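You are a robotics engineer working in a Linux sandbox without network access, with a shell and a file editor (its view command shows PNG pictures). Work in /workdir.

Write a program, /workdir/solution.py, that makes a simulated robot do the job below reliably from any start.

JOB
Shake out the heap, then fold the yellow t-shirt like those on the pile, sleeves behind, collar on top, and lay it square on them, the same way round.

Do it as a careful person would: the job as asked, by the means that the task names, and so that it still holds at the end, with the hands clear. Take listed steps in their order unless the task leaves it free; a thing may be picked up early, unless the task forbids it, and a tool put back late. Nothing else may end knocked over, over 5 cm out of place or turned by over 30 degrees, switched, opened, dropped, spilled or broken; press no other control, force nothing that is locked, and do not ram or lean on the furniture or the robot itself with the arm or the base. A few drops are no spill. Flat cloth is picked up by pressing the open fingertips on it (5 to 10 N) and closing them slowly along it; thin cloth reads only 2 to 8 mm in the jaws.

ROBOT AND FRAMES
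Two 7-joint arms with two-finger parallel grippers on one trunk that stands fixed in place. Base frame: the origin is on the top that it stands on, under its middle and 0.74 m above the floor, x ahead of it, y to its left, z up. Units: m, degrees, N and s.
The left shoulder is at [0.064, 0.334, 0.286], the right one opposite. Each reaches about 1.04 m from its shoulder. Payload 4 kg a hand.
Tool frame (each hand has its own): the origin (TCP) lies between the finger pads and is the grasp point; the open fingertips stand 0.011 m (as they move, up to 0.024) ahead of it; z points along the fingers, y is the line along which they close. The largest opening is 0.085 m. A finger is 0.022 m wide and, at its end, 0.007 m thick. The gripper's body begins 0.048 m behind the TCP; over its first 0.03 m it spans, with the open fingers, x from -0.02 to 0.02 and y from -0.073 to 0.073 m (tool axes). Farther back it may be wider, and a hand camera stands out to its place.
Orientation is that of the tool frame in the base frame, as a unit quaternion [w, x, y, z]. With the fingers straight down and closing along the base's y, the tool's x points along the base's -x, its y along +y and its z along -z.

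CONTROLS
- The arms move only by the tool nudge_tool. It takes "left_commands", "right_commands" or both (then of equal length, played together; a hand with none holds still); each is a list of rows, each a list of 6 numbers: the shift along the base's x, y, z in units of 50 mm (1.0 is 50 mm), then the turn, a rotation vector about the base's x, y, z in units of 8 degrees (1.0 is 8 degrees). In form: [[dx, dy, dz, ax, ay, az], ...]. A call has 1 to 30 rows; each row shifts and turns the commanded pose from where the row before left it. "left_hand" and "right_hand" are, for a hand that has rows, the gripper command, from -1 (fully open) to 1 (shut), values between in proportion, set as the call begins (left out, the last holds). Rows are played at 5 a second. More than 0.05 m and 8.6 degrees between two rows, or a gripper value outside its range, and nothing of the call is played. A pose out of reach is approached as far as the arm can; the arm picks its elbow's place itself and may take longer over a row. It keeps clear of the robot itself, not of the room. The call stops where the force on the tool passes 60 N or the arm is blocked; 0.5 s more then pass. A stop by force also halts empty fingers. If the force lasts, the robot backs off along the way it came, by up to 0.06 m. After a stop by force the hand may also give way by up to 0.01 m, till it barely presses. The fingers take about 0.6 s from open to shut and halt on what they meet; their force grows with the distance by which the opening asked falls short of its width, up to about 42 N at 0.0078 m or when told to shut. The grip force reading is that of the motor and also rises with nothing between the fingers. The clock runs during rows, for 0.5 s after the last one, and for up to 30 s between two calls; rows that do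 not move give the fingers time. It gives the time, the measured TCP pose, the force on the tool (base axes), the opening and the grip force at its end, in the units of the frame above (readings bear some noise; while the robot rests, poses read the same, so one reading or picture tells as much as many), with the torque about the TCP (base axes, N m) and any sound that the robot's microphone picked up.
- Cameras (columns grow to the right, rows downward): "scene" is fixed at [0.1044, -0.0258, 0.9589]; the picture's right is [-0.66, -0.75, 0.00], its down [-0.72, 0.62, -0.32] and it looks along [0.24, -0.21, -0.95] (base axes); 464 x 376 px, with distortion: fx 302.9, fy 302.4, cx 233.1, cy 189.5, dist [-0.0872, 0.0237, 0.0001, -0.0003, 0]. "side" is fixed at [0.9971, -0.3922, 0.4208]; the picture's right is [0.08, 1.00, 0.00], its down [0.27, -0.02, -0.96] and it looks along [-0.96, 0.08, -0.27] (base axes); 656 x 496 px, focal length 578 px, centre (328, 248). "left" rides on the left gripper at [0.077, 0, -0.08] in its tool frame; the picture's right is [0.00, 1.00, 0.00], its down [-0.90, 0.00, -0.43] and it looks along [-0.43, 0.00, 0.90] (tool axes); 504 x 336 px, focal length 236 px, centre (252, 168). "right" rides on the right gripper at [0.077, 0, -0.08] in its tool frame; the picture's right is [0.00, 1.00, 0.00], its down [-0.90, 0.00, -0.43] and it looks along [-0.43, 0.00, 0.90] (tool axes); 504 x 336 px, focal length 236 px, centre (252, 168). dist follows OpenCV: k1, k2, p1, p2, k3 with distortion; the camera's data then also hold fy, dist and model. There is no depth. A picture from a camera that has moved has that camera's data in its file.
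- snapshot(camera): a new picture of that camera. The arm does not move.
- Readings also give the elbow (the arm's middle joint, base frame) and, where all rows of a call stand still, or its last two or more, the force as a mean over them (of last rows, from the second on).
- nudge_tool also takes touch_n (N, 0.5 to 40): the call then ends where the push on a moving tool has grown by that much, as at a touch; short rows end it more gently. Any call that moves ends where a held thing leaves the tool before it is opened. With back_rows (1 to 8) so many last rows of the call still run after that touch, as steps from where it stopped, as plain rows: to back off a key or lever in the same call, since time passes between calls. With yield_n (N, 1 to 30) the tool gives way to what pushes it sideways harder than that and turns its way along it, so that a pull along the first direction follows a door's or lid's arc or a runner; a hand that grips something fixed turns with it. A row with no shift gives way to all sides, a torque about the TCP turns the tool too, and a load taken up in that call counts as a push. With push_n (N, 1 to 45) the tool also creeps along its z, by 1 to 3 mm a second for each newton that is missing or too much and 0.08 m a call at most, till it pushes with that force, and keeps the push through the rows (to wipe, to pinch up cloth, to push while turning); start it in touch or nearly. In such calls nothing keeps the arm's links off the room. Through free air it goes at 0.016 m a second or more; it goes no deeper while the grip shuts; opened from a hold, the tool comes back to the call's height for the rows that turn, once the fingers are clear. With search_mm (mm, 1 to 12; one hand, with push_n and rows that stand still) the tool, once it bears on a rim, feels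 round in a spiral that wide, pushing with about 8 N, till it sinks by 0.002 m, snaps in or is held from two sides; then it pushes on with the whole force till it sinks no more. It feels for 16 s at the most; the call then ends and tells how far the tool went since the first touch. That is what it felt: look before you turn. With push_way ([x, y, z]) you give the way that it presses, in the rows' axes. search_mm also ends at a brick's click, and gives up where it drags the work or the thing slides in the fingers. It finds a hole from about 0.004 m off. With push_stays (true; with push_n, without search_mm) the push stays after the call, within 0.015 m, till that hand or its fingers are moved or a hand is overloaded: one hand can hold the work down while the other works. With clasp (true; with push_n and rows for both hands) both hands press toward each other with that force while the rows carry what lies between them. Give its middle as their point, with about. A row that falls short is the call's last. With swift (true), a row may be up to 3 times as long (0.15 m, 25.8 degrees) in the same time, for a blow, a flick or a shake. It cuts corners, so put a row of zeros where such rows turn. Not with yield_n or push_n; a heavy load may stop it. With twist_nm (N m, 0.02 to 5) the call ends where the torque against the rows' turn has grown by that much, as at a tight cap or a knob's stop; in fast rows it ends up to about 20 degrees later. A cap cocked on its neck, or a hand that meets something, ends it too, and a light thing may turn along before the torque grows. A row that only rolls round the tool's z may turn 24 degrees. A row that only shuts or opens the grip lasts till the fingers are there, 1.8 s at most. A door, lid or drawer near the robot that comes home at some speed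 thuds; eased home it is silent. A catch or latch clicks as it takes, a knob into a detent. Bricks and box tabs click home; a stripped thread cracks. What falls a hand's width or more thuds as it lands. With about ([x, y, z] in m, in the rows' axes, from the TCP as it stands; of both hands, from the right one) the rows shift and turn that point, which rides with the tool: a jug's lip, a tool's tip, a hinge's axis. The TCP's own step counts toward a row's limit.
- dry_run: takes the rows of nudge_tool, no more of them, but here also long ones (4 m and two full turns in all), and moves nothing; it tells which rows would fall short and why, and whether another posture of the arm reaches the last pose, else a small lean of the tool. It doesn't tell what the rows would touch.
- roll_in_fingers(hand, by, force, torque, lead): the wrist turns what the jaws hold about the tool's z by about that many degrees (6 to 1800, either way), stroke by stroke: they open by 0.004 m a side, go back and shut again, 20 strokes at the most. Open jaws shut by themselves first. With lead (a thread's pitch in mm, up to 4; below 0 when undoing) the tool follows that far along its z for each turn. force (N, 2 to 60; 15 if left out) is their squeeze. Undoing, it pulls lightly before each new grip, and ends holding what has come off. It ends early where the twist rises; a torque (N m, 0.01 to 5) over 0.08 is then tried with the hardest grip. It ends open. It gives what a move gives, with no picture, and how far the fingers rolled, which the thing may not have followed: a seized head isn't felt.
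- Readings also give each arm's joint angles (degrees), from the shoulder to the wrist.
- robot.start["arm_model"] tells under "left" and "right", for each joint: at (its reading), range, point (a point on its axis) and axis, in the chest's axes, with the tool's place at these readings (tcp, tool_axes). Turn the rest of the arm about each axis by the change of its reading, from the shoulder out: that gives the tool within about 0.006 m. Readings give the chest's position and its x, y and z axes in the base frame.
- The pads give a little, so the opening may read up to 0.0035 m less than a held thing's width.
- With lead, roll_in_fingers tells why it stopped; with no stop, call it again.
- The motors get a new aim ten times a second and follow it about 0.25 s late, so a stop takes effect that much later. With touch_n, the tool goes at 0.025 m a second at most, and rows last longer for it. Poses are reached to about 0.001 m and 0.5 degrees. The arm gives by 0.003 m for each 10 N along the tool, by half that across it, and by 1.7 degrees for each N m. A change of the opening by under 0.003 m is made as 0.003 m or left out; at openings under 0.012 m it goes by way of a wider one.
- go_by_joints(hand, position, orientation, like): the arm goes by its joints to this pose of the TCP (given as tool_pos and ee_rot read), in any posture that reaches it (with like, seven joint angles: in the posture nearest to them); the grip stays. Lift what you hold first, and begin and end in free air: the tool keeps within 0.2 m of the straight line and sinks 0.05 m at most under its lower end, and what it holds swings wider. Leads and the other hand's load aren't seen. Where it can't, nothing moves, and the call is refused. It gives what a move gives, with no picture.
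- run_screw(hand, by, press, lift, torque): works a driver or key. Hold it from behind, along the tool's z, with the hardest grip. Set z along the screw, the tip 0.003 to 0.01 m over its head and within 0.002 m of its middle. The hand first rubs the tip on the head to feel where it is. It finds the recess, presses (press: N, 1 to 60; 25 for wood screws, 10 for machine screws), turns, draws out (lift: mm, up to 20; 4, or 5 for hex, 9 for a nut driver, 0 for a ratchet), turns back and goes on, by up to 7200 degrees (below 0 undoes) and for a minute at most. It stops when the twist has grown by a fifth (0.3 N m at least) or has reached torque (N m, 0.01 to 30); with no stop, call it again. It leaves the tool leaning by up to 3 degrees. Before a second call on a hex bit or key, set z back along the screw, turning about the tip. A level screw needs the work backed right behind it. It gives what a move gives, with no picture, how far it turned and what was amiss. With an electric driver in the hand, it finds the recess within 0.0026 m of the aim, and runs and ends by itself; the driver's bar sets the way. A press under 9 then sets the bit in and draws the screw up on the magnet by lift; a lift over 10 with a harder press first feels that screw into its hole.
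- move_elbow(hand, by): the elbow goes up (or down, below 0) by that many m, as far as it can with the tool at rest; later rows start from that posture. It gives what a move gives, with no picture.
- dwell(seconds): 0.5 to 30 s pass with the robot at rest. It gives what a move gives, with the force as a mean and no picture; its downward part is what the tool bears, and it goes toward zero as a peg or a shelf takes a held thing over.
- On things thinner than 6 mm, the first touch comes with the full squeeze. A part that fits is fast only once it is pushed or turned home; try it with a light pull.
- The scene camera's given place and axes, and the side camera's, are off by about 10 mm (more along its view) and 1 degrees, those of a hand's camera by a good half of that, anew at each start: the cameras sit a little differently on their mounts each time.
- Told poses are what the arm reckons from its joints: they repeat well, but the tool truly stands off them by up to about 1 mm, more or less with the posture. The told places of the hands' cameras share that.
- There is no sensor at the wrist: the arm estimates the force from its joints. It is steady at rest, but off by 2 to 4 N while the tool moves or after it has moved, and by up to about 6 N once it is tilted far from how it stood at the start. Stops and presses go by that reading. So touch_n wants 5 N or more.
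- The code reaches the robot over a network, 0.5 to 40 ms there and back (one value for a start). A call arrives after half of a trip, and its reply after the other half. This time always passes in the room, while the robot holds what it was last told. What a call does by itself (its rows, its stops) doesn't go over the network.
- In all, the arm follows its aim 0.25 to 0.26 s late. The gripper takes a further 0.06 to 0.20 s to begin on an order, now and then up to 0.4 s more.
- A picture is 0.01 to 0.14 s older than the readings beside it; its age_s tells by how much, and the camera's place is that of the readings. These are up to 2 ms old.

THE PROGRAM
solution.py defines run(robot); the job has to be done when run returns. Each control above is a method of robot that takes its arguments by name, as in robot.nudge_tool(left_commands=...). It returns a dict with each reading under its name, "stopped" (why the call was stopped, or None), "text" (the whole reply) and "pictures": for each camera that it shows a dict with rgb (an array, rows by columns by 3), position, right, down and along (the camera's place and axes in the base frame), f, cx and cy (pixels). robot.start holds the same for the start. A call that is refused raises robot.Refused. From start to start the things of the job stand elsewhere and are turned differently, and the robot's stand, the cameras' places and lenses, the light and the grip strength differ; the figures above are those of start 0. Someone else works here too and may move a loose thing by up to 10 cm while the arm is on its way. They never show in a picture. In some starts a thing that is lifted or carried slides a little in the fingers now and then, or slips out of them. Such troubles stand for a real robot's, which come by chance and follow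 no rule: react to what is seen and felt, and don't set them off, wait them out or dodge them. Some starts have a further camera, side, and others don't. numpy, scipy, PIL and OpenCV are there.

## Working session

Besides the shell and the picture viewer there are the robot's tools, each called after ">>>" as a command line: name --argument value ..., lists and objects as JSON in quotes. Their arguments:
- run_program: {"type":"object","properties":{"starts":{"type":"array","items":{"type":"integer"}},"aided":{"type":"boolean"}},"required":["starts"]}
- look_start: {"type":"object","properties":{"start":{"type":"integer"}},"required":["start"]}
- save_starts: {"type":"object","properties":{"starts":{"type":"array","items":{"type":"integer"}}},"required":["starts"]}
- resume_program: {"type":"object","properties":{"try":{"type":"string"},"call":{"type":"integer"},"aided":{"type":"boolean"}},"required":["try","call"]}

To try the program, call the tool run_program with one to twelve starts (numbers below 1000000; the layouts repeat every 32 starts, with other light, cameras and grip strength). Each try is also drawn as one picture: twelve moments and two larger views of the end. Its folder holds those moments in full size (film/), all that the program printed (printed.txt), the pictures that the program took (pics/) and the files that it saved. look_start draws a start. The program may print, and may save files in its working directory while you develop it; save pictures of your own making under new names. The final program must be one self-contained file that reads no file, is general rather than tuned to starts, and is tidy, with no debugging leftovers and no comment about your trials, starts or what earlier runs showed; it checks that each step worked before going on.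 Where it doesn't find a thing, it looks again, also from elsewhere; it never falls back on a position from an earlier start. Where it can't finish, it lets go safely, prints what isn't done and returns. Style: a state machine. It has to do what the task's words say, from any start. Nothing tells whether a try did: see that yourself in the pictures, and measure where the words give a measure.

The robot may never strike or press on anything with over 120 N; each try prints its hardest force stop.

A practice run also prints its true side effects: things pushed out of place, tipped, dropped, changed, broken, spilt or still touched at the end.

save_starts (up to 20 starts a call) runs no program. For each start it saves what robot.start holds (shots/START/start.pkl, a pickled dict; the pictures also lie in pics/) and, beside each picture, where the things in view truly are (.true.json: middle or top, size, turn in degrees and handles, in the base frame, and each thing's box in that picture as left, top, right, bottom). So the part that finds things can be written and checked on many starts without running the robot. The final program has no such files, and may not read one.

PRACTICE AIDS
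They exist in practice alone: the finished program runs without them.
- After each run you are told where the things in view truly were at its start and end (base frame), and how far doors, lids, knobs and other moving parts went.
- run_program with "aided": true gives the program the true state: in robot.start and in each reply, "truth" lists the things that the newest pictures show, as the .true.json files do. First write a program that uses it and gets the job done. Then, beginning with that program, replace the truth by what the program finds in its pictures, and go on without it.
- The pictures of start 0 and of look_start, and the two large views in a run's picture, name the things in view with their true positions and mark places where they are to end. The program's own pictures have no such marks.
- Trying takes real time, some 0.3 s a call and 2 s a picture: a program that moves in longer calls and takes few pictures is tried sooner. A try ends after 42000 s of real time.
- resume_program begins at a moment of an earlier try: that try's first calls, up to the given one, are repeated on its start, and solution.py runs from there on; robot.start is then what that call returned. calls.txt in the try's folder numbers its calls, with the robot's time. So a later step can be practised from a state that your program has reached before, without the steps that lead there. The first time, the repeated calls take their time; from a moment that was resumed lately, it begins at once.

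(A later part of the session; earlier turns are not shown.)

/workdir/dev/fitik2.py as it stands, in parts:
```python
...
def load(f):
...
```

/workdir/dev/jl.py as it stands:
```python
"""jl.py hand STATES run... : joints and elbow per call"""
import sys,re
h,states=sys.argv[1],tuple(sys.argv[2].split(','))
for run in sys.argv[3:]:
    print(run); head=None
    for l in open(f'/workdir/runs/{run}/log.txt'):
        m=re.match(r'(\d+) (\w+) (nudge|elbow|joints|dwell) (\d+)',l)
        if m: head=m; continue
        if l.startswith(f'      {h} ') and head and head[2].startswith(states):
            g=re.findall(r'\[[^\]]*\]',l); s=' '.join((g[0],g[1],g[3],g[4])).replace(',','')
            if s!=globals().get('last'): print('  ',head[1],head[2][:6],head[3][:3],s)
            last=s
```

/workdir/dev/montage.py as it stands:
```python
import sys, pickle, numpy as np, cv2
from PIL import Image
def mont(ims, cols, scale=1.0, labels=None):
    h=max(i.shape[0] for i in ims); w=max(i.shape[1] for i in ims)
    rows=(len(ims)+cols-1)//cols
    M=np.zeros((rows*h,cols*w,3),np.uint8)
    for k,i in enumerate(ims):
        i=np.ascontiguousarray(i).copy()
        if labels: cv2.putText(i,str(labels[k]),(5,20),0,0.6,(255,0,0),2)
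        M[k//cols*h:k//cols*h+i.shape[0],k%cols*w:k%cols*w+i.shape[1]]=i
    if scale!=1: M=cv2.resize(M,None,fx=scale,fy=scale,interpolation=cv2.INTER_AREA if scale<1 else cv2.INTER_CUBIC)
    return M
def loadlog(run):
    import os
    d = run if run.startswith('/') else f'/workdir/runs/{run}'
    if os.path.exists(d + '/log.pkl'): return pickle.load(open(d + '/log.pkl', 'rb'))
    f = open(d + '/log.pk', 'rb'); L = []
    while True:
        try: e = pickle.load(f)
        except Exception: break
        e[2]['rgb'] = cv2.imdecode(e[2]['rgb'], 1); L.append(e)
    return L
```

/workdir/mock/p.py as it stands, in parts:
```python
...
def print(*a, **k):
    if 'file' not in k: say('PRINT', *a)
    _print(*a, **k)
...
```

```bash
cd /workdir; wc -l dev/mock.py; sed -n 1,200p dev/mock.py; cat dev/build.sh; ls runs | tail -12
```

```text
180 dev/mock.py
"""python3 dev/mock.py PROG SEED INIT [NAME]; INIT: heap | tips | side | file.pkl"""
import sys,pickle,os,time,copy; sys.path.insert(0,'/workdir/dev')
from kin import *
from render import *
from clear import chain,clearance,samp
from montage import mont,Image
class Refused(Exception): pass
HS=('left','right')
CAMR=np.array([[0,1,0],[-0.9035,0,-0.4286],[-0.4286,0,0.9035]])
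def tipz(w): return 0.024-0.013*(w/0.085)**2.4
def obox(p,R,c,h):
    V=np.array([[a,b,d] for a in(-1,1) for b in(-1,1) for d in(-1,1)])*h+c
    return V@R.T+p,np.array([[1,5,7],[1,7,3],[0,1,3],[0,3,2],[4,6,7],[4,7,5],[0,4,5],[0,5,1],[2,3,7],[2,7,6],[0,2,6],[0,6,4]])
class Mock:
    Refused=Refused
    def __init__(s,seed):
        st=pickle.load(open(f'/workdir/shots/{seed%32}/start.pkl','rb')); s.rs=rs=np.random.RandomState(seed)
        s.q={h:np.radians(st[h+'_joint angles']) for h in HS}; s.t=0; s.w={h:0.085 for h in HS}; s.wc=dict(s.w)
        s.c=Cloth((rs.uniform(0.29,0.39),rs.uniform(0.205,0.33),rs.uniform(-15,25)),lgb=float(os.environ.get('LGB',0.02)))
        s.hold={h:None for h in HS}; s.film=[]; s.F=np.zeros((2,3)); s.warn=[]; s.am=st['arm_model']
        e=float(os.environ.get('CAMERR',1)); s.cerr={h:(rs.randn(3)*0.003*e,Rot.from_rotvec(rs.randn(3)*0.33*e,degrees=True).as_matrix()) for h in HS}
        s.view=lookat([1.05,-0.2,0.85],[0.36,-0.07,0.1],f=400); s.sleep=0
    def fk(s,h): return ARMS[h].fk(s.q[h])[:2]
    def bodies(s,skip=None):
        out=[]
        for h in HS:
            pts,p,R=chain(h,s.q[h]); w=max(s.w[h],0.003); z=tipz(w)
            for sg in(-1,1):
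                out.append((obox(p,R,[0,sg*(w/2+0.0035),z-0.019],[0.011,0.0035,0.019]),(50,50,52)))
                for k in range(3): out.append((obox(p,R,[0,sg*(w/2+0.012+0.006*k),z-0.04-0.012*k],[0.014,0.007,0.007]),(40,40,42)))
            if h!=skip:
                out.append((tube(p-0.05*R[:,2],p-0.15*R[:,2],0.04),(40,40,42))); out.append((obox(p,R,[0.077,0,-0.1],[0.012,0.02,0.02]),(40,40,42)))
            for k,(a,b) in enumerate(zip(pts[:4],pts[1:5])):
                if h!=skip or k<3: out.append((tube(a,b,0.044),(215,215,215)))
        return out
    def truth(s):
        x=s.c.x[:,:3].astype(float); r=lambda u,v:x[near(u,v)].round(3).tolist(); px,py,pa=s.c.pile
        return [dict(name='yellow t-shirt',own_corners=[r(-0.175,0),r(0.175,0),r(0.253,0.385),r(-0.253,0.385)],neck=r(0,0.46),lies_open=0,top_z=round(x[:,2].max(),3),centre=x.mean(0).tolist()),
                dict(name='folded blue t-shirt',centre=[px,py,0.031],yaw=pa+90)]
    def read(s,text='',stop=None):
        r={'time':round(s.t,1),'stopped':stop,'text':text,'pictures':{},'truth':s.truth(),'arm_model':s.am}
        for k,h in enumerate(HS):
            p,R,P,_=ARMS[h].fk(s.q[h]); x,y,z,w=Rot.from_matrix(R).as_quat(); f=s.F[k]*np.array([3,3,1])+s.rs.randn(3)*0.3
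            r.update({h+'_tool_pos':list(p),h+'_ee_rot':[w,x,y,z],h+'_joint angles':list(np.degrees(s.q[h])),h+'_opening':round(s.w[h],4),h+'_ft_force':f.round(1).tolist(),h+'_elbow':list(P[3]),h+'_grip_force':0})
        return r
    def capture(s,h):
        p,R=s.fk(h); L=(s.c.x[:,:3]-p)@R; w=s.w[h]; z=tipz(w)
        low=s.c.x[:,2]<0.06; pressed=s.pressed.get(h)
        m=(np.abs(L[:,0])<0.013)&(np.abs(L[:,1])<w/2+0.005)&(L[:,2]>-0.03)&(L[:,2]<z+(0.02 if pressed else 0.002))&(s.c.att<0)
        if not m.any(): return
        L0=L[m]; L1=L0.copy(); y=L0[:,1]; mid=(y.max()+y.min())/2; half=(y.max()-y.min())/2
        L1[:,1]=np.sign(y-mid)*0.001
        if pressed: L1[:,2]=0.022-(half-np.abs(y-mid))+np.minimum(L0[:,2]-L0[:,2].max(),0)
        s.hold[h]=[np.where(m)[0],L0,L1,w,min(0.01,0.0015+0.0003*m.sum())]; s.c.att[m]=HS.index(h); s.c.ap[m]=s.c.x[m]
    def run(s,goal,T,speed=0.14):
        n=int(round(T*100)); a={h:s.fk(h) for h in HS}
        for h,(p,R) in goal.items(): s.q[h]=ARMS[h].step(s.q[h],p,R,iters=6)
        b={h:s.fk(h) for h in HS}; rv={h:Rot.from_matrix(b[h][1]@a[h][1].T).as_rotvec() for h in HS}; F=0
        for i in range(n):
            for h in HS:
                H=s.hold[h]; lo=H[4] if H else 0; to=max(s.wc[h],lo); s.w[h]+=np.clip(to-s.w[h],-speed*0.01,0.0014)
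                if H and s.wc[h]>0.012 and s.w[h]>lo+0.006: s.c.att[H[0]]=-1; s.hold[h]=H=None
                if H:
                    t=(i+1)/n; ang=np.linalg.norm(rv[h]); R=rodr(rv[h]/max(ang,1e-9),ang*t)@a[h][1]; p=a[h][0]+(b[h][0]-a[h][0])*t
                    s.sm[h]=(p,R) if h not in s.sm else (s.sm[h][0]*0.88+0.12*p,s.sm[h][1]*0.88+0.12*R); p,R=s.sm[h]
                    f=np.clip((H[3]-s.w[h])/max(H[3]-lo,1e-6),0,1) if s.wc[h]<=0.012 else 1
                    X=(H[1]+(H[2]-H[1])*f)@R.T+p; X[:,2]=np.maximum(X[:,2],0.001); s.c.av[H[0],:3]=(X-s.c.ap[H[0],:3])/20; s.sleep=0
                else: s.sm.pop(h,None)
            if s.sleep<60: F=s.c.tick(); s.sleep=s.sleep+1 if np.abs(s.c.v).mean()<0.004 else 0; s.F=s.F*0.8+0.2*F
        s.t+=T
        d=clearance(s.q['left'],s.q['right'])
        if d[0]<0.11: s.txt.add('ARMS %.2f %s %s'%d)
        for h in HS:
            pts,p,R=chain(h,s.q[h]); S=np.r_[samp(pts[2:]),[p+R@[0.085,0,-0.09]]]
            if np.hypot(S[:,0],S[:,1]).min()<0.09: s.txt.add('POLE '+h)
            lo=S[S[:,2]<0.35]
            if len(lo) and np.linalg.norm(lo[:,:2]-pts[0][:2],axis=1).min()<0.11: s.txt.add('OWNBASE '+h)
            if p[2]+R[2,2]*tipz(s.w[h])<s.ground(p)-0.004: s.txt.add('GROUND '+h)
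    sm={}
    def ground(s,p):
        px,py,pa=s.c.pile; d=Rot.from_euler('z',-pa,degrees=True).apply([p[0]-px,p[1]-py,0])
        return 0.041 if abs(d[0])<0.125 and abs(d[1])<0.11 else 0 if p[0]<0.56 else -1
    def nudge_tool(s,**k):
        s.txt=set(); s.pressed={}; s.sm=dict(s.sm); rows={h:np.array(k[h+'_commands'],float) for h in HS if k.get(h+'_commands') is not None}
        n={len(v) for v in rows.values()}; assert len(n)==1; n=n.pop(); assert 1<=n<=30
        m=3 if k.get('swift') else 1; goal={h:s.fk(h) for h in rows}; closing=False
        assert not(k.get('swift') and 'push_n' in k)
        for h,v in rows.items():
            if np.linalg.norm(v[:,:3],axis=1).max()>m or np.linalg.norm(v[:,3:],axis=1).max()*8>8.6*m: raise Refused('row too long')
            if 'push_n' in k:
                p,R=goal[h]; d=(p[2]-max(s.ground(p),0)-0.003)/-R[2,2]-tipz(s.w[h])
                if d<0.02 and s.ground(p)>=0: goal[h]=(p+R[:,2]*d,R); s.pressed[h]=True
        if 'push_n' in k: s.run(goal,0.1)
        for h in rows:
            if k.get(h+'_hand') is not None:
                g=k[h+'_hand']; assert -1<=g<=1; s.wc[h]=0.085*(1-g)/2
                if s.wc[h]<0.01 and not s.hold[h] and s.w[h]>0.012: s.capture(h); closing=True
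        worst=0
        for i in range(n):
            for h,v in rows.items(): p,R=goal[h]; goal[h]=(p+v[i,:3]*0.05,Rot.from_rotvec(v[i,3:]*8,degrees=True).as_matrix()@R)
            s.run(goal,0.2,0.06)
            for h in rows:
                x,Q=s.fk(h); e=np.linalg.norm(x-goal[h][0])+0.3*Rot.from_matrix(goal[h][1]@Q.T).magnitude()
                if e>0.004: s.txt.add('SHORT %s %.2f'%(h,e))
            if os.environ.get('FILM') and i%int(os.environ['FILM'])==1: s.frame()
        if closing: s.run({},1.2,0.06)
        s.run({},0.5); s.frame(); w={t[:6]:t for t in sorted(s.txt,key=lambda t:(t[:4]!='ARMS')*t or str(1-float(t[5:9])))}; s.warn+=[(round(s.t,1),t) for t in w.values()]
        return s.read('\n'.join(w.values()))
    def dwell(s,seconds):
        s.txt=set(); s.run({},seconds); return s.read()
    def go_by_joints(s,hand,position,orientation,like=None):
        s.txt=set(); w,x,y,z=orientation; R=Rot.from_quat([x,y,z,w]).as_matrix()
        s.q[hand]=ARMS[hand].step(np.radians(like) if like is not None else s.q[hand],np.array(position),R,iters=40); s.run({},2.0); return s.read()
    def move_elbow(s,hand,by):
        s.txt=set(); p,R=s.fk(hand); A=ARMS[hand]; q=s.q[hand]; z0=A.fk(q)[2][3][2]
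        for i in range(150):
            x,Q,P,ax=A.fk(q); n=np.linalg.svd(np.r_[np.cross(ax,x-P).T,ax.T])[2][-1]
            c=[A.step(q+0.03*g*n,p,R) for g in(-1,1)]; z=[A.fk(k)[2][3][2]*np.sign(by) for k in c]
            if max(z)<=P[3][2]*np.sign(by)+1e-5 or abs(P[3][2]-z0)>=abs(by): break
            q=c[int(np.argmax(z))]
        s.q[hand]=q; s.run({},1.0); return s.read('\n'.join(s.txt))
    def frame(s): s.film.append((s.t,cv2.imencode('.jpg',render(s.c,s.view,s.bodies()))[1]))
    def snapshot(s,camera):
        r=s.read()
        if camera in HS:
            p,R=s.fk(camera); dp,dR=s.cerr[camera]
            mk=lambda o,Q:dict(position=p+R@o,right=R@Q[0],down=R@Q[1],along=R@Q[2],f=235.8,cx=252,cy=168)
            pic=mk(np.array([0.077,0,-0.08]),CAMR); pic['rgb']=render(s.c,mk(np.array([0.077,0,-0.08])+dp,CAMR@dR),s.bodies(camera))
        else:
            pic=lookat([0.1,-0.02,0.96],[0.33,-0.1,0],(1,0,0),300) if camera=='scene' else lookat([1,-0.39,0.42],[0,-0.31,0.14],f=440); pic['rgb']=render(s.c,pic,s.bodies())
        r['pictures']={camera:pic}; return r
    def place(s,h,pose,far=1):
        if not far: s.q[h]=ARMS[h].step(s.q[h],np.array(pose[:3]),orient(*pose[3:]).as_matrix(),iters=10); return
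        p0,R0_=s.fk(h); R=orient(*pose[3:]).as_matrix(); rv=Rot.from_matrix(R@R0_.T).as_rotvec()
        d=p0[:2]-[0.06,0.33 if h=='left' else -0.33]; yaw=np.degrees(np.arctan2(d[1],d[0])+s.q[h][6]*(1 if h=='right' else -1))
        for t in np.linspace(0,1,30): s.q[h]=ARMS[h].step(s.q[h],p0+(np.array(pose[:3])-p0)*t,orient(yaw+(pose[3]-yaw)*t,pose[4]*t,pose[5]*t).as_matrix())
    def init(s,kind):
        c=s.c; s.txt=set(); s.pressed={}; rs=s.rs; s.sm={}
        if kind=='heap':
            R=Rot.random(random_state=rs); c.x[:,:3]=R.apply(np.c_[UV-[0,0.24],SIDE*TH/2])*0.9+[0.31,-0.15,0.36]
            k=rs.randint(c.N); c.att[k]=0; c.ap[k]=c.x[k]; c.av[k,:3]=([0.31,-0.15,0.62]-c.x[k,:3])/1000
            for i in range(150):
                if i==50: c.av[:]=0
                c.tick()
            c.av[k,:3]=np.array([0,0,-0.5])/3000
            for i in range(150): c.tick()
            c.att[:]=-1
            for i in range(60): c.tick()
            return
        if kind=='tips': pl,pr=[0.55,0.13,0.45,-21,30,-1],[0.55,-0.358,0.449,20,30,1]; ul,ur=np.array([0.245,0.38]),np.array([-0.245,0.38])
        sg=1
        s.place('left',pl); s.place('right',pr)
        s.q={'left':np.radians([52,9,30,79,6,65,-4]),'right':np.radians([-70,23,-91,83,32,68,1])}; s.place('left',pl,0); s.place('right',pr,0); c.set_pile((0.35,0.3,-10))
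        e=(ul-ur)/np.linalg.norm(ul-ur); n=np.array([e[1],-e[0]]); n*=np.sign((np.array([0,0.24])-ul)@n)
        a=(UV-(ul+ur)/2)@e; b=(UV-ul)@n
        c.x[:,:3]=np.c_[0.56+np.maximum(-b,0),(pl[1]+pr[1])/2+a,0.44-np.maximum(b,0)]
        for h,u in(('left',ul),('right',ur)):
            m=np.linalg.norm(UV-u,axis=1)<0.016; p,R=s.fk(h); L=(c.x[m,:3]-p)@R; L1=L-L.mean(0)+[0,0,0.015]
            s.hold[h]=[np.where(m)[0],L1,L1,0.05,0.003]; c.att[m]=HS.index(h); c.ap[m]=c.x[m]; s.w[h]=0.003; s.wc[h]=0
        s.run({},1.0); s.t=0
    def sheet(s,path,t0=0,cols=6,scale=0.62,mx=36):
        F=[f for f in s.film if f[0]>=t0]; F=[F[int(i)] for i in np.unique(np.linspace(0,len(F)-1,mx).round())]
        Image.fromarray(mont([cv2.imdecode(f[1],1) for f in F],cols,scale,['%.1f'%f[0] for f in F])).save(path)
    def store(s,name):
        f=s.film; s.film=[]; d=dict(s.__dict__); d.pop('start',None); pickle.dump(d,open(f'/workdir/mock/{name}.pkl','wb')); s.film=f
    def verdict(s):
        px,py,pa=s.c.pile; d=Rot.from_euler('z',-pa,degrees=True).apply(s.c.x[:,:3].astype(float)-[px,py,0]); lo,hi=d.min(0),d.max(0)
        return 'x %.3f %.3f (-.122 .122) y %.3f %.3f (.1075) z %.3f %.3f neck %s'%(lo[0],hi[0],lo[1],hi[1],lo[2],hi[2],d[near(0,0.46)].round(3))
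if __name__=='__main__':
    prog,seed,init=sys.argv[1],int(sys.argv[2]),sys.argv[3]; name=sys.argv[4] if len(sys.argv)>4 else 'm%d'%seed
    src=open(prog).read(); D=f'/workdir/runs/{name}'; os.makedirs(D,exist_ok=True); os.makedirs('/workdir/mock',exist_ok=True); os.chdir(D)
    m=Mock(seed)
    if init.endswith('.pkl'): m.__dict__.update(pickle.load(open('/workdir/mock/'+init,'rb'))); m.warn=[]
    else: m.init(init)
    if os.environ.get('PILE'): m.c.set_pile(eval(os.environ['PILE']))
    m.start=m.read(); g={'__name__':'solution'}; exec(compile(src,prog,'exec'),g); t=time.time()
    try: g['run'](m)
    finally:
        m.frame(); m.sheet(D+'/film.png'); pickle.dump(m.film,open('film.pkl','wb')); m.store(name)
        print(name,'sim %.0f real %.0f'%(m.t,time.time()-t),m.verdict()); print(m.warn[:14])
#!/bin/sh
# build.sh cfg out
cd /workdir; cat dev/final.py dev/tail.py dev/cfg_$1.py > $2
024_start56
m
m1
m17a
m17b
m18a
m18b
m2
m3
m4
m5
t1
```

```bash
cd /workdir; python3 dev/jl.py l TAKE_SH,LAND,FOLD_H,INSP 024_start42 024_start53 024_start39 | cut -c1-170 | head -90
```

```text
024_start42
   167 TAKE_S nud [0.3 0.336 0.336] [0 11 0] [-35 -20 -19 112 -10 77 18] [-0.06 0.25 0.68]
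   169 TAKE_S elb [0.3 0.336 0.336] [0 11 0] [-35 -21 -19 112 -10 77 18] [-0.07 0.25 0.68]
   170 TAKE_S joi [0.3 0.336 0.336] [0 11 0] [-35 -20 -19 112 -10 77 18] [-0.06 0.25 0.68]
   173 TAKE_S nud [0.492 -0.002 0.072] [112 -8 -3] [-118 -67 -105 75 -66 92 -104] [0.23 -0.02 0.44]
   175 TAKE_S elb [0.492 -0.002 0.073] [112 -8 -3] [-138 -48 -159 76 -24 66 -127] [0.29 0.11 0.56]
   176 TAKE_S nud [0.491 -0.0 0.006] [112 -8 -3] [-134 -56 -151 78 -35 62 -119] [0.29 0.07 0.52]
   178 TAKE_S nud [0.492 -0.001 0.001] [112 -8 -3] [-134 -56 -151 78 -35 61 -119] [0.29 0.06 0.52]
   179 TAKE_S nud [0.491 -0.004 0.003] [112 -8 -4] [-134 -56 -151 78 -36 62 -118] [0.29 0.07 0.52]
   180 TAKE_S nud [0.479 0.0 0.057] [109 -3 -10] [-134 -45 -152 89 -38 54 -110] [0.26 0.1 0.58]
   182 TAKE_S nud [0.348 -0.011 0.513] [94 29 -16] [-87 2 -147 76 18 77 -154] [0.04 0.34 0.71]
   184 LAND nud [0.212 0.384 0.513] [119 33 -2] [-138 45 -170 93 23 101 -142] [-0.17 0.52 0.58]
   186 LAND elb [0.212 0.385 0.513] [119 33 -2] [-138 45 -170 93 23 101 -142] [-0.17 0.52 0.58]
   189 LAND nud [0.206 0.38 0.494] [119 33 -2] [-136 47 -172 97 23 100 -144] [-0.18 0.53 0.57]
   357 TAKE_S nud [0.3 0.337 0.336] [0 11 0] [-37 -21 -20 112 -11 77 19] [-0.06 0.24 0.68]
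   359 TAKE_S elb [0.3 0.336 0.336] [0 11 0] [-37 -21 -20 112 -11 77 19] [-0.06 0.24 0.68]
   363 TAKE_S nud [0.489 0.002 0.073] [111 -8 -3] [-118 -67 -104 76 -66 92 -102] [0.23 -0.02 0.44]
   365 TAKE_S elb [0.489 0.001 0.072] [111 -8 -3] [-144 -47 -169 77 -17 64 -131] [0.3 0.13 0.57]
   366 TAKE_S nud [0.491 0.002 0.007] [111 -9 -3] [-139 -54 -160 78 -27 59 -123] [0.3 0.09 0.53]
   368 TAKE_S nud [0.491 0.003 0.001] [111 -8 -3] [-138 -54 -159 79 -28 58 -122] [0.3 0.09 0.53]
   369 TAKE_S nud [0.489 -0.001 0.003] [111 -9 -3] [-139 -54 -159 78 -28 59 -122] [0.31 0.09 0.53]
   370 TAKE_S nud [0.48 0.004 0.052] [107 -4 -10] [-134 -46 -150 90 -40 55 -106] [0.26 0.1 0.58]
   372 TAKE_S nud [0.495 0.002 0.016] [110 -3 -2] [-129 -54 -146 81 -36 58 -118] [0.26 0.06 0.53]
   374 TAKE_S nud [0.494 0.001 0.016] [111 -4 -2] [-129 -54 -146 81 -36 58 -118] [0.26 0.05 0.53]
   376 TAKE_S nud [0.53 0.004 0.1] [111 -4 -2] [-132 -51 -144 70 -32 72 -121] [0.27 0.08 0.55]
   378 TAKE_S nud [0.3 0.336 0.336] [0 11 0] [-121 26 -143 112 20 79 -25] [-0.05 0.47 0.67]
   382 TAKE_S nud [0.498 0.0 0.073] [110 -9 -3] [-122 -62 -117 72 -56 85 -106] [0.24 0.0 0.48]
   384 TAKE_S elb [0.497 -0.0 0.072] [109 -9 -3] [-146 -48 -172 74 -14 65 -131] [0.31 0.14 0.57]
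   385 TAKE_S nud [0.498 0.001 0.006] [109 -9 -3] [-140 -54 -162 76 -25 60 -123] [0.31 0.1 0.53]
   387 TAKE_S nud [0.499 0.001 0.0] [109 -8 -3] [-140 -55 -162 77 -25 59 -123] [0.31 0.1 0.53]
   388 TAKE_S nud [0.497 -0.002 0.003] [109 -8 -3] [-140 -55 -162 76 -26 59 -122] [0.31 0.1 0.53]
   389 TAKE_S nud [0.487 0.003 0.052] [106 -4 -10] [-136 -46 -153 88 -38 55 -107] [0.27 0.1 0.57]
   391 TAKE_S nud [0.362 -0.002 0.507] [91 28 -17] [-92 3 -148 77 15 75 -147] [0.04 0.35 0.71]
   393 LAND nud [0.213 0.387 0.506] [118 34 -3] [-138 46 -170 94 23 99 -141] [-0.18 0.52 0.58]
   398 LAND nud [0.208 0.381 0.482] [118 33 -2] [-138 48 -170 99 22 97 -142] [-0.18 0.52 0.57]
   553 TAKE_S nud [0.3 0.335 0.336] [0 11 0] [-8 -19 -3 113 -2 75 5] [-0.08 0.32 0.68]
   559 TAKE_S nud [0.49 -0.013 0.072] [108 -9 -2] [45 49 20 74 -23 67 -127] [0.29 0.11 0.56]
   561 TAKE_S nud [0.49 -0.014 0.006] [107 -9 -3] [44 54 18 76 -25 60 -125] [0.31 0.1 0.53]
   563 TAKE_S nud [0.49 -0.015 0.001] [108 -8 -3] [44 55 18 77 -25 58 -125] [0.31 0.1 0.53]
   564 TAKE_S nud [0.488 -0.018 0.003] [107 -9 -3] [44 55 18 76 -26 59 -125] [0.31 0.1 0.53]
   565 TAKE_S nud [0.481 -0.011 0.056] [104 -4 -10] [42 44 15 88 -28 50 -117] [0.28 0.14 0.59]
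   567 TAKE_S nud [0.35 -0.013 0.509] [89 27 -18] [63 -3 2 78 15 76 -149] [0.05 0.35 0.71]
   569 LAND nud [0.212 0.386 0.508] [119 34 -2] [42 -46 5 94 22 102 -146] [-0.16 0.54 0.58]
   571 LAND elb [0.212 0.386 0.509] [119 34 -2] [42 -46 5 94 22 102 -146] [-0.16 0.54 0.58]
   574 LAND nud [0.386 0.483 0.275] [119 9 -16] [82 -48 75 102 33 82 -130] [0.03 0.64 0.57]
   577 LAND nud [0.211 0.386 0.51] [119 33 -2] [38 -46 6 94 20 101 -142] [-0.17 0.52 0.58]
   579 LAND nud [0.215 0.388 0.506] [119 33 -2] [38 -46 7 95 20 99 -142] [-0.18 0.52 0.58]
   581 LAND dwe [0.215 0.388 0.505] [119 33 -2] [38 -46 7 95 20 99 -142] [-0.18 0.52 0.58]
   583 LAND nud [0.389 0.485 0.271] [119 9 -16] [82 -48 76 102 32 80 -129] [0.03 0.64 0.57]
   586 FOLD_H nud [0.189 0.374 0.066] [101 -16 -12] [98 -53 97 143 47 59 -142] [0.12 0.66 0.54]
   588 FOLD_H nud [0.19 0.375 0.066] [101 -16 -12] [98 -53 97 143 47 59 -142] [0.12 0.66 0.55]
   590 FOLD_H nud [0.165 0.36 0.15] [101 -10 -9] [111 7 149 143 -5 57 -59] [0.06 0.27 0.7]
   592 INSPEC nud [0.299 0.338 0.337] [0 11 0] [137 23 162 113 -12 79 27] [-0.05 0.2 0.67]
   593 INSPEC joi [0.3 0.338 0.336] [0 11 0] [-14 -19 -6 113 -4 76 8] [-0.08 0.3 0.68]
   594 INSPEC joi [0.3 0.338 0.336] [0 11 0] [-14 -19 -6 112 -4 76 8] [-0.08 0.3 0.68]
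024_start53
   276 TAKE_S nud [0.3 0.269 0.336] [0 11 0] [-32 -22 -30 111 -12 77 5] [-0.08 0.25 0.68]
   282 TAKE_S nud [0.489 0.002 0.072] [106 -9 -3] [28 48 -9 75 -1 64 -140] [0.34 0.19 0.57]
   284 TAKE_S nud [0.488 0.001 0.007] [106 -9 -2] [29 53 -9 78 0 55 -140] [0.36 0.17 0.54]
   286 TAKE_S nud [0.488 0.001 0.001] [106 -8 -2] [29 53 -8 78 0 54 -140] [0.36 0.17 0.54]
   287 TAKE_S nud [0.488 -0.001 0.003] [105 -8 -3] [29 53 -9 79 0 54 -140] [0.36 0.17 0.54]
   288 TAKE_S nud [0.477 0.004 0.055] [102 -5 -10] [24 44 -13 89 -3 47 -133] [0.33 0.22 0.59]
   290 TAKE_S nud [0.346 0.008 0.513] [88 27 -19] [23 -6 -29 79 6 75 -140] [0.02 0.36 0.7]
   292 LAND nud [0.233 0.352 0.513] [91 28 -17] [28 -41 21 92 1 96 -99] [-0.18 0.46 0.61]
   294 LAND elb [0.234 0.352 0.513] [91 28 -17] [28 -40 21 92 1 96 -99] [-0.18 0.46 0.61]
   297 LAND nud [0.434 0.357 0.279] [92 1 -18] [31 23 72 97 -36 89 -45] [0.21 0.25 0.67]
   300 FOLD_H nud [0.203 0.351 0.068] [73 -16 -3] [37 28 63 144 -31 44 -20] [0.23 0.21 0.65]
   302 FOLD_H nud [0.203 0.351 0.067] [73 -16 -3] [37 29 63 144 -31 44 -20] [0.23 0.21 0.65]
   304 FOLD_H nud [0.159 0.35 0.152] [74 -13 -3] [-16 -5 -2 142 -1 57 -60] [0.02 0.32 0.7]
   306 INSPEC nud [0.3 0.271 0.336] [0 11 0] [3 -18 -10 112 0 75 -13] [-0.07 0.34 0.69]
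024_start39
   195 TAKE_S nud [0.3 0.324 0.336] [0 11 0] [-1 -19 -1 113 0 75 0] [-0.08 0.33 0.68]
   201 TAKE_S nud [0.484 0.009 0.071] [111 -9 -3] [44 47 22 79 -26 65 -126] [0.29 0.12 0.57]
   203 TAKE_S nud [0.483 0.009 0.008] [110 -8 -3] [44 52 21 82 -28 57 -123] [0.3 0.1 0.54]
   205 TAKE_S nud [0.485 0.009 0.001] [110 -8 -3] [44 53 21 82 -28 56 -123] [0.31 0.1 0.54]
   206 TAKE_S nud [0.482 0.005 0.003] [110 -8 -4] [44 53 20 82 -28 56 -123] [0.31 0.1 0.54]
   207 TAKE_S nud [0.472 0.011 0.055] [107 -3 -10] [42 42 18 93 -30 49 -115] [0.27 0.14 0.6]
   209 TAKE_S nud [0.34 0.004 0.514] [92 29 -17] [64 -5 2 79 17 78 -154] [0.05 0.37 0.7]
   211 LAND nud [0.255 0.398 0.514] [100 31 -13] [63 -48 16 90 26 104 -134] [-0.08 0.61 0.57]
   213 LAND elb [0.255 0.398 0.514] [100 31 -13] [63 -48 16 90 26 103 -134] [-0.08 0.61 0.57]
   216 LAND nud [0.451 0.434 0.279] [100 3 -18] [104 -57 74 91 41 92 -126] [0.16 0.67 0.52]
   219 FOLD_H nud [0.222 0.393 0.067] [82 -9 -5] [102 -62 83 144 57 72 -142] [0.15 0.69 0.49]
   221 FOLD_H nud [0.222 0.392 0.066] [82 -9 -5] [102 -62 83 144 57 72 -143] [0.15 0.69 0.49]
   223 FOLD_H nud [0.163 0.383 0.152] [82 -10 -5] [79 -45 61 143 31 73 -123] [0.01 0.62 0.59]
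   225 INSPEC nud [0.3 0.326 0.336] [0 11 0] [107 -46 36 114 37 102 -71] [0.15 0.62 0.58]
   226 INSPEC elb [0.3 0.326 0.337] [0 11 0] [4 -19 2 113 1 76 -2] [-0.08 0.34 0.68]
```

```bash
cd /workdir; python3 dev/jl.py l TAKE_SH,LAND,FOLD_H,INSP,RECOV,SURV 024_start48 | cut -c1-170 | sed -n 1,60p; python3 -c "
import pickle,numpy as np
AM=pickle.load(open('/workdir/shots/0/start.pkl','rb'))['arm_model']
for h in AM:
    print(h, AM[h]['range']); print(np.round(AM[h]['point'],3).tolist())
"
```

```text
024_start48
   14 SURVEY nud [0.32 0.27 0.336] [0 11 0] [-38 -19 -35 109 -12 76 5] [-0.06 0.25 0.68]
   15 SURVEY joi [0.32 0.27 0.336] [0 11 0] [-2 -15 -13 110 -2 74 -11] [-0.05 0.33 0.69]
   214 TAKE_S nud [0.3 0.268 0.336] [0 11 0] [3 -18 -10 111 -1 75 -13] [-0.07 0.34 0.69]
   220 TAKE_S nud [0.488 0.012 0.073] [110 -8 -3] [42 47 19 79 -23 64 -127] [0.29 0.13 0.57]
   222 TAKE_S nud [0.488 0.012 0.007] [110 -9 -3] [42 52 17 81 -25 57 -125] [0.31 0.11 0.54]
   224 TAKE_S nud [0.487 0.011 0.002] [110 -9 -3] [42 53 17 81 -25 56 -125] [0.32 0.11 0.54]
   225 TAKE_S nud [0.487 0.009 0.003] [110 -9 -3] [42 53 17 81 -25 57 -125] [0.32 0.11 0.54]
   226 TAKE_S nud [0.477 0.013 0.056] [107 -3 -10] [39 42 14 92 -28 48 -117] [0.28 0.16 0.6]
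   228 TAKE_S nud [0.344 0.005 0.514] [92 29 -17] [60 -5 -1 79 16 77 -153] [0.04 0.37 0.7]
   230 LAND nud [0.276 0.358 0.512] [76 23 -24] [66 -46 28 88 16 99 -109] [-0.05 0.61 0.58]
   235 LAND nud [0.471 0.311 0.279] [76 -4 -17] [122 -45 90 88 28 85 -106] [0.22 0.57 0.59]
   238 LAND nud [0.275 0.358 0.513] [76 23 -24] [65 -45 28 88 15 99 -108] [-0.06 0.6 0.59]
   240 LAND nud [0.262 0.362 0.514] [76 23 -24] [64 -46 27 88 15 100 -108] [-0.07 0.6 0.58]
   242 LAND elb [0.262 0.362 0.514] [76 23 -24] [64 -46 26 88 15 100 -108] [-0.07 0.6 0.58]
   245 LAND nud [0.456 0.314 0.28] [76 -4 -18] [119 -44 89 91 26 85 -105] [0.21 0.58 0.59]
   248 FOLD_H nud [0.245 0.366 0.066] [58 -8 -1] [112 -45 98 144 54 54 -116] [0.18 0.6 0.59]
   252 FOLD_H nud [0.187 0.38 0.152] [59 -4 -2] [100 -62 47 144 36 88 -133] [0.13 0.69 0.49]
   254 INSPEC nud [0.19 0.409 0.18] [57 -4 -2] [94 -66 43 138 34 98 -125] [0.1 0.71 0.46]
   255 RECOVE nud [0.19 0.414 0.181] [57 -4 -2] [93 -66 43 137 35 98 -123] [0.09 0.71 0.46]
   257 RECOVE nud [0.19 0.414 0.18] [57 -4 -2] [93 -66 43 137 35 98 -123] [0.09 0.71 0.46]
   259 SURVEY nud [0.194 0.408 0.187] [55 -3 -2] [94 -65 42 137 34 98 -122] [0.09 0.71 0.47]
   260 RECOVE nud [0.194 0.408 0.186] [55 -3 -2] [94 -65 42 137 34 98 -122] [0.09 0.71 0.47]
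   264 SURVEY nud [0.194 0.407 0.187] [55 -3 -2] [94 -65 42 137 34 98 -122] [0.09 0.71 0.47]
   265 RECOVE nud [0.194 0.408 0.187] [55 -3 -2] [94 -65 42 137 34 98 -122] [0.09 0.71 0.47]
   269 SURVEY nud [0.194 0.407 0.187] [54 -3 -2] [94 -65 42 137 34 98 -121] [0.09 0.71 0.47]
   274 SURVEY nud [0.194 0.407 0.188] [54 -3 -2] [94 -65 42 137 34 98 -121] [0.09 0.71 0.47]
   279 SURVEY nud [0.195 0.406 0.189] [54 -3 -2] [94 -65 42 136 34 98 -121] [0.1 0.71 0.47]
   282 RECOVE nud [0.195 0.406 0.189] [54 -3 -2] [94 -65 42 137 34 98 -121] [0.1 0.71 0.47]
   284 SURVEY nud [0.196 0.405 0.19] [53 -3 -2] [94 -64 42 136 34 98 -121] [0.1 0.71 0.47]
   289 SURVEY nud [0.197 0.404 0.191] [53 -3 -2] [95 -64 42 136 34 98 -120] [0.1 0.71 0.47]
   294 SURVEY nud [0.198 0.403 0.192] [53 -3 -2] [95 -64 42 136 34 98 -120] [0.1 0.7 0.47]
   299 SURVEY nud [0.197 0.403 0.193] [52 -3 -2] [95 -64 42 136 33 98 -120] [0.1 0.7 0.47]
   302 RECOVE nud [0.198 0.403 0.192] [52 -3 -2] [95 -64 42 136 34 98 -120] [0.1 0.7 0.47]
   304 SURVEY nud [0.197 0.403 0.192] [52 -3 -2] [95 -64 42 136 34 98 -120] [0.1 0.7 0.47]
   305 RECOVE nud [0.198 0.403 0.192] [52 -3 -2] [95 -64 42 136 34 98 -120] [0.1 0.7 0.48]
   309 SURVEY nud [0.198 0.402 0.194] [52 -3 -2] [95 -64 42 136 33 98 -120] [0.1 0.7 0.48]
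   314 SURVEY nud [0.2 0.4 0.194] [52 -3 -2] [96 -64 42 136 34 98 -120] [0.1 0.7 0.48]
   319 SURVEY nud [0.2 0.399 0.195] [51 -3 -2] [96 -64 42 135 33 98 -119] [0.11 0.7 0.48]
   320 RECOVE nud [0.2 0.4 0.195] [51 -3 -2] [96 -64 42 135 33 98 -119] [0.1 0.7 0.48]
   324 SURVEY nud [0.2 0.399 0.196] [51 -3 -3] [96 -64 42 135 33 98 -119] [0.11 0.7 0.48]
   325 RECOVE nud [0.2 0.399 0.196] [51 -3 -2] [96 -64 42 135 33 98 -119] [0.1 0.7 0.48]
   329 SURVEY nud [0.202 0.398 0.197] [51 -3 -2] [96 -63 42 135 33 98 -119] [0.11 0.7 0.48]
   330 RECOVE nud [0.201 0.398 0.197] [51 -3 -2] [96 -63 42 135 33 98 -119] [0.11 0.7 0.48]
   332 RECOVE nud [0.201 0.398 0.196] [51 -3 -2] [96 -63 42 135 33 98 -119] [0.11 0.7 0.48]
   334 SURVEY nud [0.3 0.267 0.336] [0 11 0] [128 -48 37 113 39 106 -90] [0.26 0.57 0.57]
   335 SURVEY elb [0.3 0.268 0.336] [0 11 0] [62 -22 26 113 16 78 -40] [-0.01 0.47 0.68]
   417 RECOVE nud [0.214 0.07 0.18] [-90 -22 -20] [149 -42 91 124 17 51 24] [0.31 0.47 0.6]
   419 RECOVE nud [0.44 -0.0 0.699] [-90 -1 -88] [144 -62 45 80 31 50 21] [0.36 0.54 0.49]
   421 RECOVE elb [0.44 -0.002 0.698] [-90 -1 -88] [128 -15 115 81 -74 78 87] [0.14 0.4 0.69]
   422 RECOVE elb [0.44 -0.001 0.698] [-90 -1 -88] [128 -16 115 81 -74 78 87] [0.14 0.4 0.69]
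   423 RECOVE nud [0.44 -0.001 0.699] [-90 0 -88] [122 -24 96 81 -62 68 83] [0.16 0.46 0.67]
   493 RECOVE nud [0.216 0.075 0.181] [-90 -22 -20] [148 -43 91 124 17 52 24] [0.3 0.47 0.6]
   495 RECOVE nud [0.439 -0.0 0.699] [-90 0 -88] [144 -62 45 81 32 50 20] [0.36 0.54 0.49]
   497 RECOVE elb [0.439 -0.0 0.699] [-90 0 -88] [125 -17 109 81 -72 76 86] [0.14 0.42 0.69]
   499 RECOVE nud [0.438 -0.0 0.7] [-90 0 -88] [122 -22 98 81 -65 70 84] [0.15 0.45 0.68]
   577 RECOVE nud [0.215 0.068 0.181] [-90 -22 -20] [149 -43 91 124 17 51 24] [0.31 0.47 0.6]
   579 RECOVE nud [0.439 -0.001 0.698] [-90 0 -88] [144 -62 45 80 32 50 20] [0.36 0.54 0.49]
   581 RECOVE elb [0.439 -0.001 0.698] [-90 0 -88] [126 -16 110 81 -72 76 86] [0.14 0.41 0.69]
   583 RECOVE nud [0.44 -0.001 0.698] [-90 0 -88] [122 -22 99 81 -64 70 84] [0.15 0.45 0.68]
left [[-175.0, 175.0], [-126.0, 126.0], [-175.0, 175.0], [2.0, 145.0], [-175.0, 175.0], [-117.0, 117.0], [-175.0, 175.0]]
[[0.06, 0.33, -0.128], [0.064, 0.334, 0.0], [0.164, 0.253, 0.166], [0.255, 0.163, 0.334], [0.384, -0.0, 0.343], [0.452, -0.081, 0.347], [0.452, -0.082, 0.18]]
right [[-175.0, 175.0], [-126.0, 126.0], [-175.0, 175.0], [2.0, 145.0], [-175.0, 175.0], [-117.0, 117.0], [-175.0, 175.0]]
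[[0.06, -0.33, -0.128], [0.058, -0.335, 0.0], [0.136, -0.374, 0.192], [0.221, -0.404, 0.382], [0.369, -0.537, 0.323], [0.443, -0.608, 0.294], [0.443, -0.608, 0.126]]
```

```bash
cd /workdir; python3 dev/ort.py 5 480 0.0 0.68 -0.48 0.3 024_start48:LAY_OUT; cat runs/024_start48/printed.txt | cut -c1-150 | grep -v "near the robot" | head -40
```

```text
LAY_OUT: the laid shirt shows no known outline.
LAY_OUT: the laid shirt shows no known outline.
LAY_OUT: the laid shirt shows no known outline.
LAY_OUT: the laid shirt shows no known outline.
LAY_OUT: the laid shirt shows no known outline.
LAY_OUT: the laid shirt shows no known outline.
Not done: the shirt is not neatly folded on the pile; the time is up (REGRASP).
```

View /workdir/view/a.png

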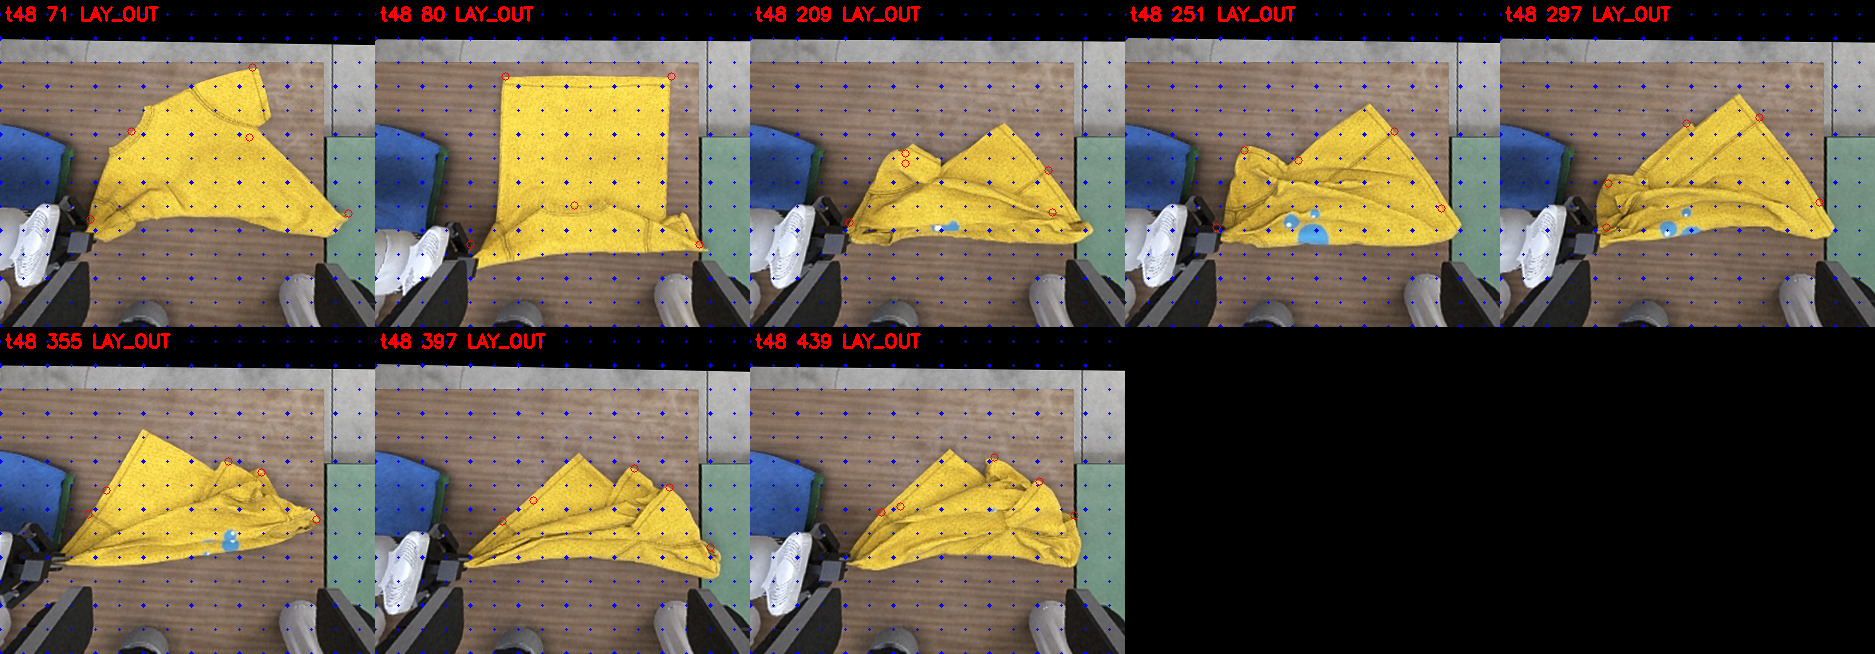

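```bash
cd /workdir; ls dev/*.py | tr '\n' ' '; echo; cat dev/tail.py; sed -n 1,12p runs/024_start48/log.txt | cut -c1-220
```

```text
dev/base.py dev/cal.py dev/cal2.py dev/cfg_calib.py dev/cfg_mock.py dev/cfg_reach.py dev/cfg_real.py dev/cfg_res.py dev/clear.py dev/cloth.py dev/crop.py dev/endv.py dev/exp1.py dev/exp2.py dev/exp3.py dev/exp4.py dev/exp5.py dev/exp6.py dev/exp7.py dev/final.py dev/final_v1.py dev/final_v2.py dev/final_v3.py dev/final_v4.py dev/final_v5.py dev/final_v6.py dev/final_v7.py dev/fitik.py dev/fitik2.py dev/grabs.py dev/hemtrack.py dev/jit.py dev/jl.py dev/kin.py dev/kmock.py dev/kt.py dev/kt2.py dev/mf.py dev/mkres.py dev/mock.py dev/montage.py dev/ort.py dev/render.py dev/show.py dev/solution_014.py dev/solution_016.py dev/solution_017.py dev/t1.py dev/t10.py dev/t2.py dev/t3.py dev/t4.py dev/t5.py dev/t6.py dev/t7.py dev/t8.py dev/t9.py dev/tail.py dev/tl.py dev/tp.py dev/tr.py dev/ts.py dev/ts2.py dev/ts3.py 


# ======================================================== debug tail (not part of the deliverable)
import os, pickle, time as _time, traceback
_LOG = open('log.txt', 'w')
_PK = open('log.pk', 'wb')
def say(*a): print(*a, file=_LOG, flush=True)
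class Halt(Exception): pass
class Spy:
    def __init__(s, robot):
        s.r = robot; s.start = robot.start; s.Refused = robot.Refused; s.n = 0; s.t0 = _time.time(); s.log = []; s.job = None; s.last = robot.start; s.cams = list(robot.start['pictures']) or ['side', 'scene']
    def note(s, name, r, k):
        s.n += 1; s.last = r; a = Arms(s); a.readings = r
        extra = ' '.join(f'{x}={k[x]:.2g}' for x in k if x.endswith(('_hand', '_n')))
        rows = max([len(k[x]) for x in k if x.endswith('commands')] or [0])
        say(s.n, s.job.state.name, name, rows, extra, 't', r.get('time'), 'real %.0f' % (_time.time() - s.t0), 'stop', r.get('stopped'))
        for h in HANDS:
            p = a.pose(h); say('     ', h[0], np.round(p[:3], 3).tolist(), np.round(p[3:]).astype(int).tolist(), r.get(h + '_opening'), r.get(h + '_ft_force'), [round(v) for v in r.get(h + '_joint angles')], 'e', np.round(r[h + '_elbow'], 2).tolist())
        for l in r['text'].split('\n'):
            if l and not l.startswith(('time', 'left', 'right', 'chest')): say('      #', l)
        return r
    def nudge_tool(s, **k):
        r = s.note('nudge', s.r.nudge_tool(**k), k)
        w = WATCH(s.job.state, k)
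        for c in (['side' if 'side' in s.cams else 'scene'] if w is True else w or []): s.snapshot(c, 'w')
        return r
    def dwell(s, **k): return s.note('dwell', s.r.dwell(**k), k)
    def go_by_joints(s, **k):
        try: return s.note('joints', s.r.go_by_joints(**k), k)
        except s.Refused as e: s.n += 1; say(s.n, 'REFUSED', e); raise
    def move_elbow(s, **k): return s.note('elbow', s.r.move_elbow(**k), k)
    def snapshot(s, camera, tag=''):
        r = s.r.snapshot(camera=camera); s.n += 1; r = dict(r); truth = r.pop('truth', None)
        say(s.n, 'snap', camera, tag, 'idx', len(s.log))
        for t in truth or []:
            if 'yellow t' in t['name']: say('      truth', t['own_corners'], t['neck'], t['lies_open'], t['top_z'])
            if 'blue t' in t['name'] and camera == 'left': say('      pile', t['centre'], t['yaw'] - 90)
        pickle.dump((s.job.state.name + tag, camera, dict(remounted(r['pictures'][camera], s.job.arms.mounts[camera]) if camera in HANDS else r['pictures'][camera], rgb=cv2.imencode('.png' if camera in HANDS else '.jpg', r['pictures'][camera]['rgb'])[1]), truth, {k: v for k, v in s.last.items() if k not in ('pictures', 'text')}), _PK); _PK.flush(); s.log.append(0)
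        return r
def _traced(owner, name, show):
    f = owner[name] if isinstance(owner, dict) else getattr(owner, name)
    def g(*a, **k):
        r = f(*a, **k); w = show(r, *a)
        if not (isinstance(w, str) and w == 'ok'): say('   >', name, w)
        return r
    if isinstance(owner, dict): owner[name] = g
    else: setattr(owner, name, g)
_fr = lambda f: '%s %.1f' % (np.round(f.origin, 3).tolist(), f.heading)
_traced(globals(), 'mounting_error', lambda r, *a: None if r is None else (np.round(r[:3] * 1000, 1), np.round(np.degrees(r[3:]), 2)))
_traced(globals(), 'lowest_tail', lambda r, *a: r.round(3))
_traced(globals(), 'rectangle', lambda r, *a: (_fr(r[0]), r[1].round(3)))
_traced(Shirt, 'fit', lambda r, *a: (round(r[0], 4), _fr(r[1]), 'print', len(a[0].bluish)))
_traced(Shirt, 'corner', lambda r, *a: (None if r is None else r.round(3), 'near', np.round(a[1], 3), round(a[2])))
def _prof(sh, f):
    uv = f.uv(sh.points); out = []
    for v in np.arange(0.02, 0.48, 0.05):
        u = uv[np.abs(uv[:, 1] - v) < 0.003, 0]
        if len(u): out.append((int(u.min() * 1000), int(u.max() * 1000)))
    return out
_traced(Shirt, 'body_frame', lambda r, *a: (_fr(r), _prof(a[0], r), 'print', len(a[0].bluish)))
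_traced(globals(), 'shoulder_line', lambda r, *a: (_fr(r[0]), round(r[1], 4)))
_traced(globals(), 'end_of', lambda r, *a: (round(a[2], 3), round(r, 4)))
_traced(Shirt, 'bare_hem', lambda r, *a: r and _fr(r))
_traced(globals(), 'lowest_pixel', lambda r, *a: None if r is None else r.round(1))
_traced(Job, 'hem_on_pile', lambda r, *a: (np.round(r, 3), 'slant', round(a[0].slant, 4)))
_traced(Pile, 'moved', lambda r, *a: r and _fr(r.frame))
_traced(Job, 'cuff', lambda r, *a: np.round(r, 3))
_traced(Arms, '_misses', lambda r, *a: 'ok' if r[-1] < 0.006 else 'SHORT %.3f at %d of %d' % (r[-1], np.argmin(r), len(r) - 1))
class SpiedJob(Job):
    def step(s):
        say('STATE', s.state.name, 't', s.arms.time, 'face_up', s.face_up, 'span', s.span, 'grabs', s.grabs)
        if os.environ.get('STORE'): s.arms.robot.r.job = {k: (v.name if k == 'state' else (v.frame.origin, v.frame.heading, v.size) if k == 'pile' and v else v) for k, v in s.__dict__.items() if k not in ('arms', 'shirt', 'visits')}; s.arms.robot.r.store(os.environ['STORE'] + '_' + s.state.name)
        s.seen = getattr(s, 'seen', []) + [s.state.name]
        if HALT(s) or s.state.name == os.environ.get('HALT'): raise Halt()
        super().step()
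_print = print
def print(*a, **k):
    if 'file' not in k: say('PRINT', *a)
    _print(*a, **k)
def run(robot):
    spy = Spy(robot); job = spy.job = SpiedJob(spy)
    if os.environ.get('RESUME'):
        d = dict(robot.job); d['state'] = State[d['state'].replace('FOLD_HALF', 'DRAW_IN')]; d['pile'] = d['pile'] and Pile(Frame(*d['pile'][:2]), d['pile'][2]); d['seen'] = []; job.__dict__.update(d)
        job.shirt = Shirt(job.arms.look('right'))
    try:
        SETUP(job)
        job.run()
    except Halt: print('halted at', job.state.name)
    except Exception: print(traceback.format_exc())
    for c in spy.cams:
        if c in ('side', 'scene'): spy.snapshot(c, 'end')
STATE CALIBRATE t 0.0 face_up False span None grabs 0
1 CALIBRATE nudge 1 left_hand=-1 right_hand=-1 t 1.2 real 1 stop None
      l [0.541, -0.052, 0.277] [-180, 0, 0] 0.0852 [0.2, 0.0, 0.0] [34, 47, -15, 38, 11, 96, 137] e [0.32, 0.17, 0.58]
      r [0.37, -0.529, 0.323] [-180, 0, 0] 0.0852 [0.0, -0.1, 0.0] [-9, 8, 28, 91, -4, 82, -142] e [0.12, -0.35, 0.7]
2 CALIBRATE nudge 5  t 4.0 real 3 stop None
      l [0.339, 0.25, 0.299] [-90, 0, 0] 0.0852 [0.0, 0.6, 3.1] [16, -2, 0, 106, 0, 76, 74] e [0.05, 0.34, 0.71]
      r [0.381, -0.201, 0.3] [-90, 0, 0] 0.0852 [1.8, -0.5, -0.3] [20, 5, -2, 98, 0, 77, -112] e [0.1, -0.32, 0.7]
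3 snap left  idx 0
      truth [[0.337, -0.232, 0.002], [0.307, -0.188, 0.002], [0.315, -0.054, 0.001], [0.388, -0.178, 0.005]] [0.331, -0.13, 0.058] 0.16 0.119
      pile [0.298, 0.267, 0.031] -14.0
4 snap right  idx 1
      truth [[0.337, -0.232, 0.002], [0.307, -0.188, 0.002], [0.315, -0.054, 0.001], [0.388, -0.178, 0.005]] [0.331, -0.13, 0.058] 0.16 0.119
```

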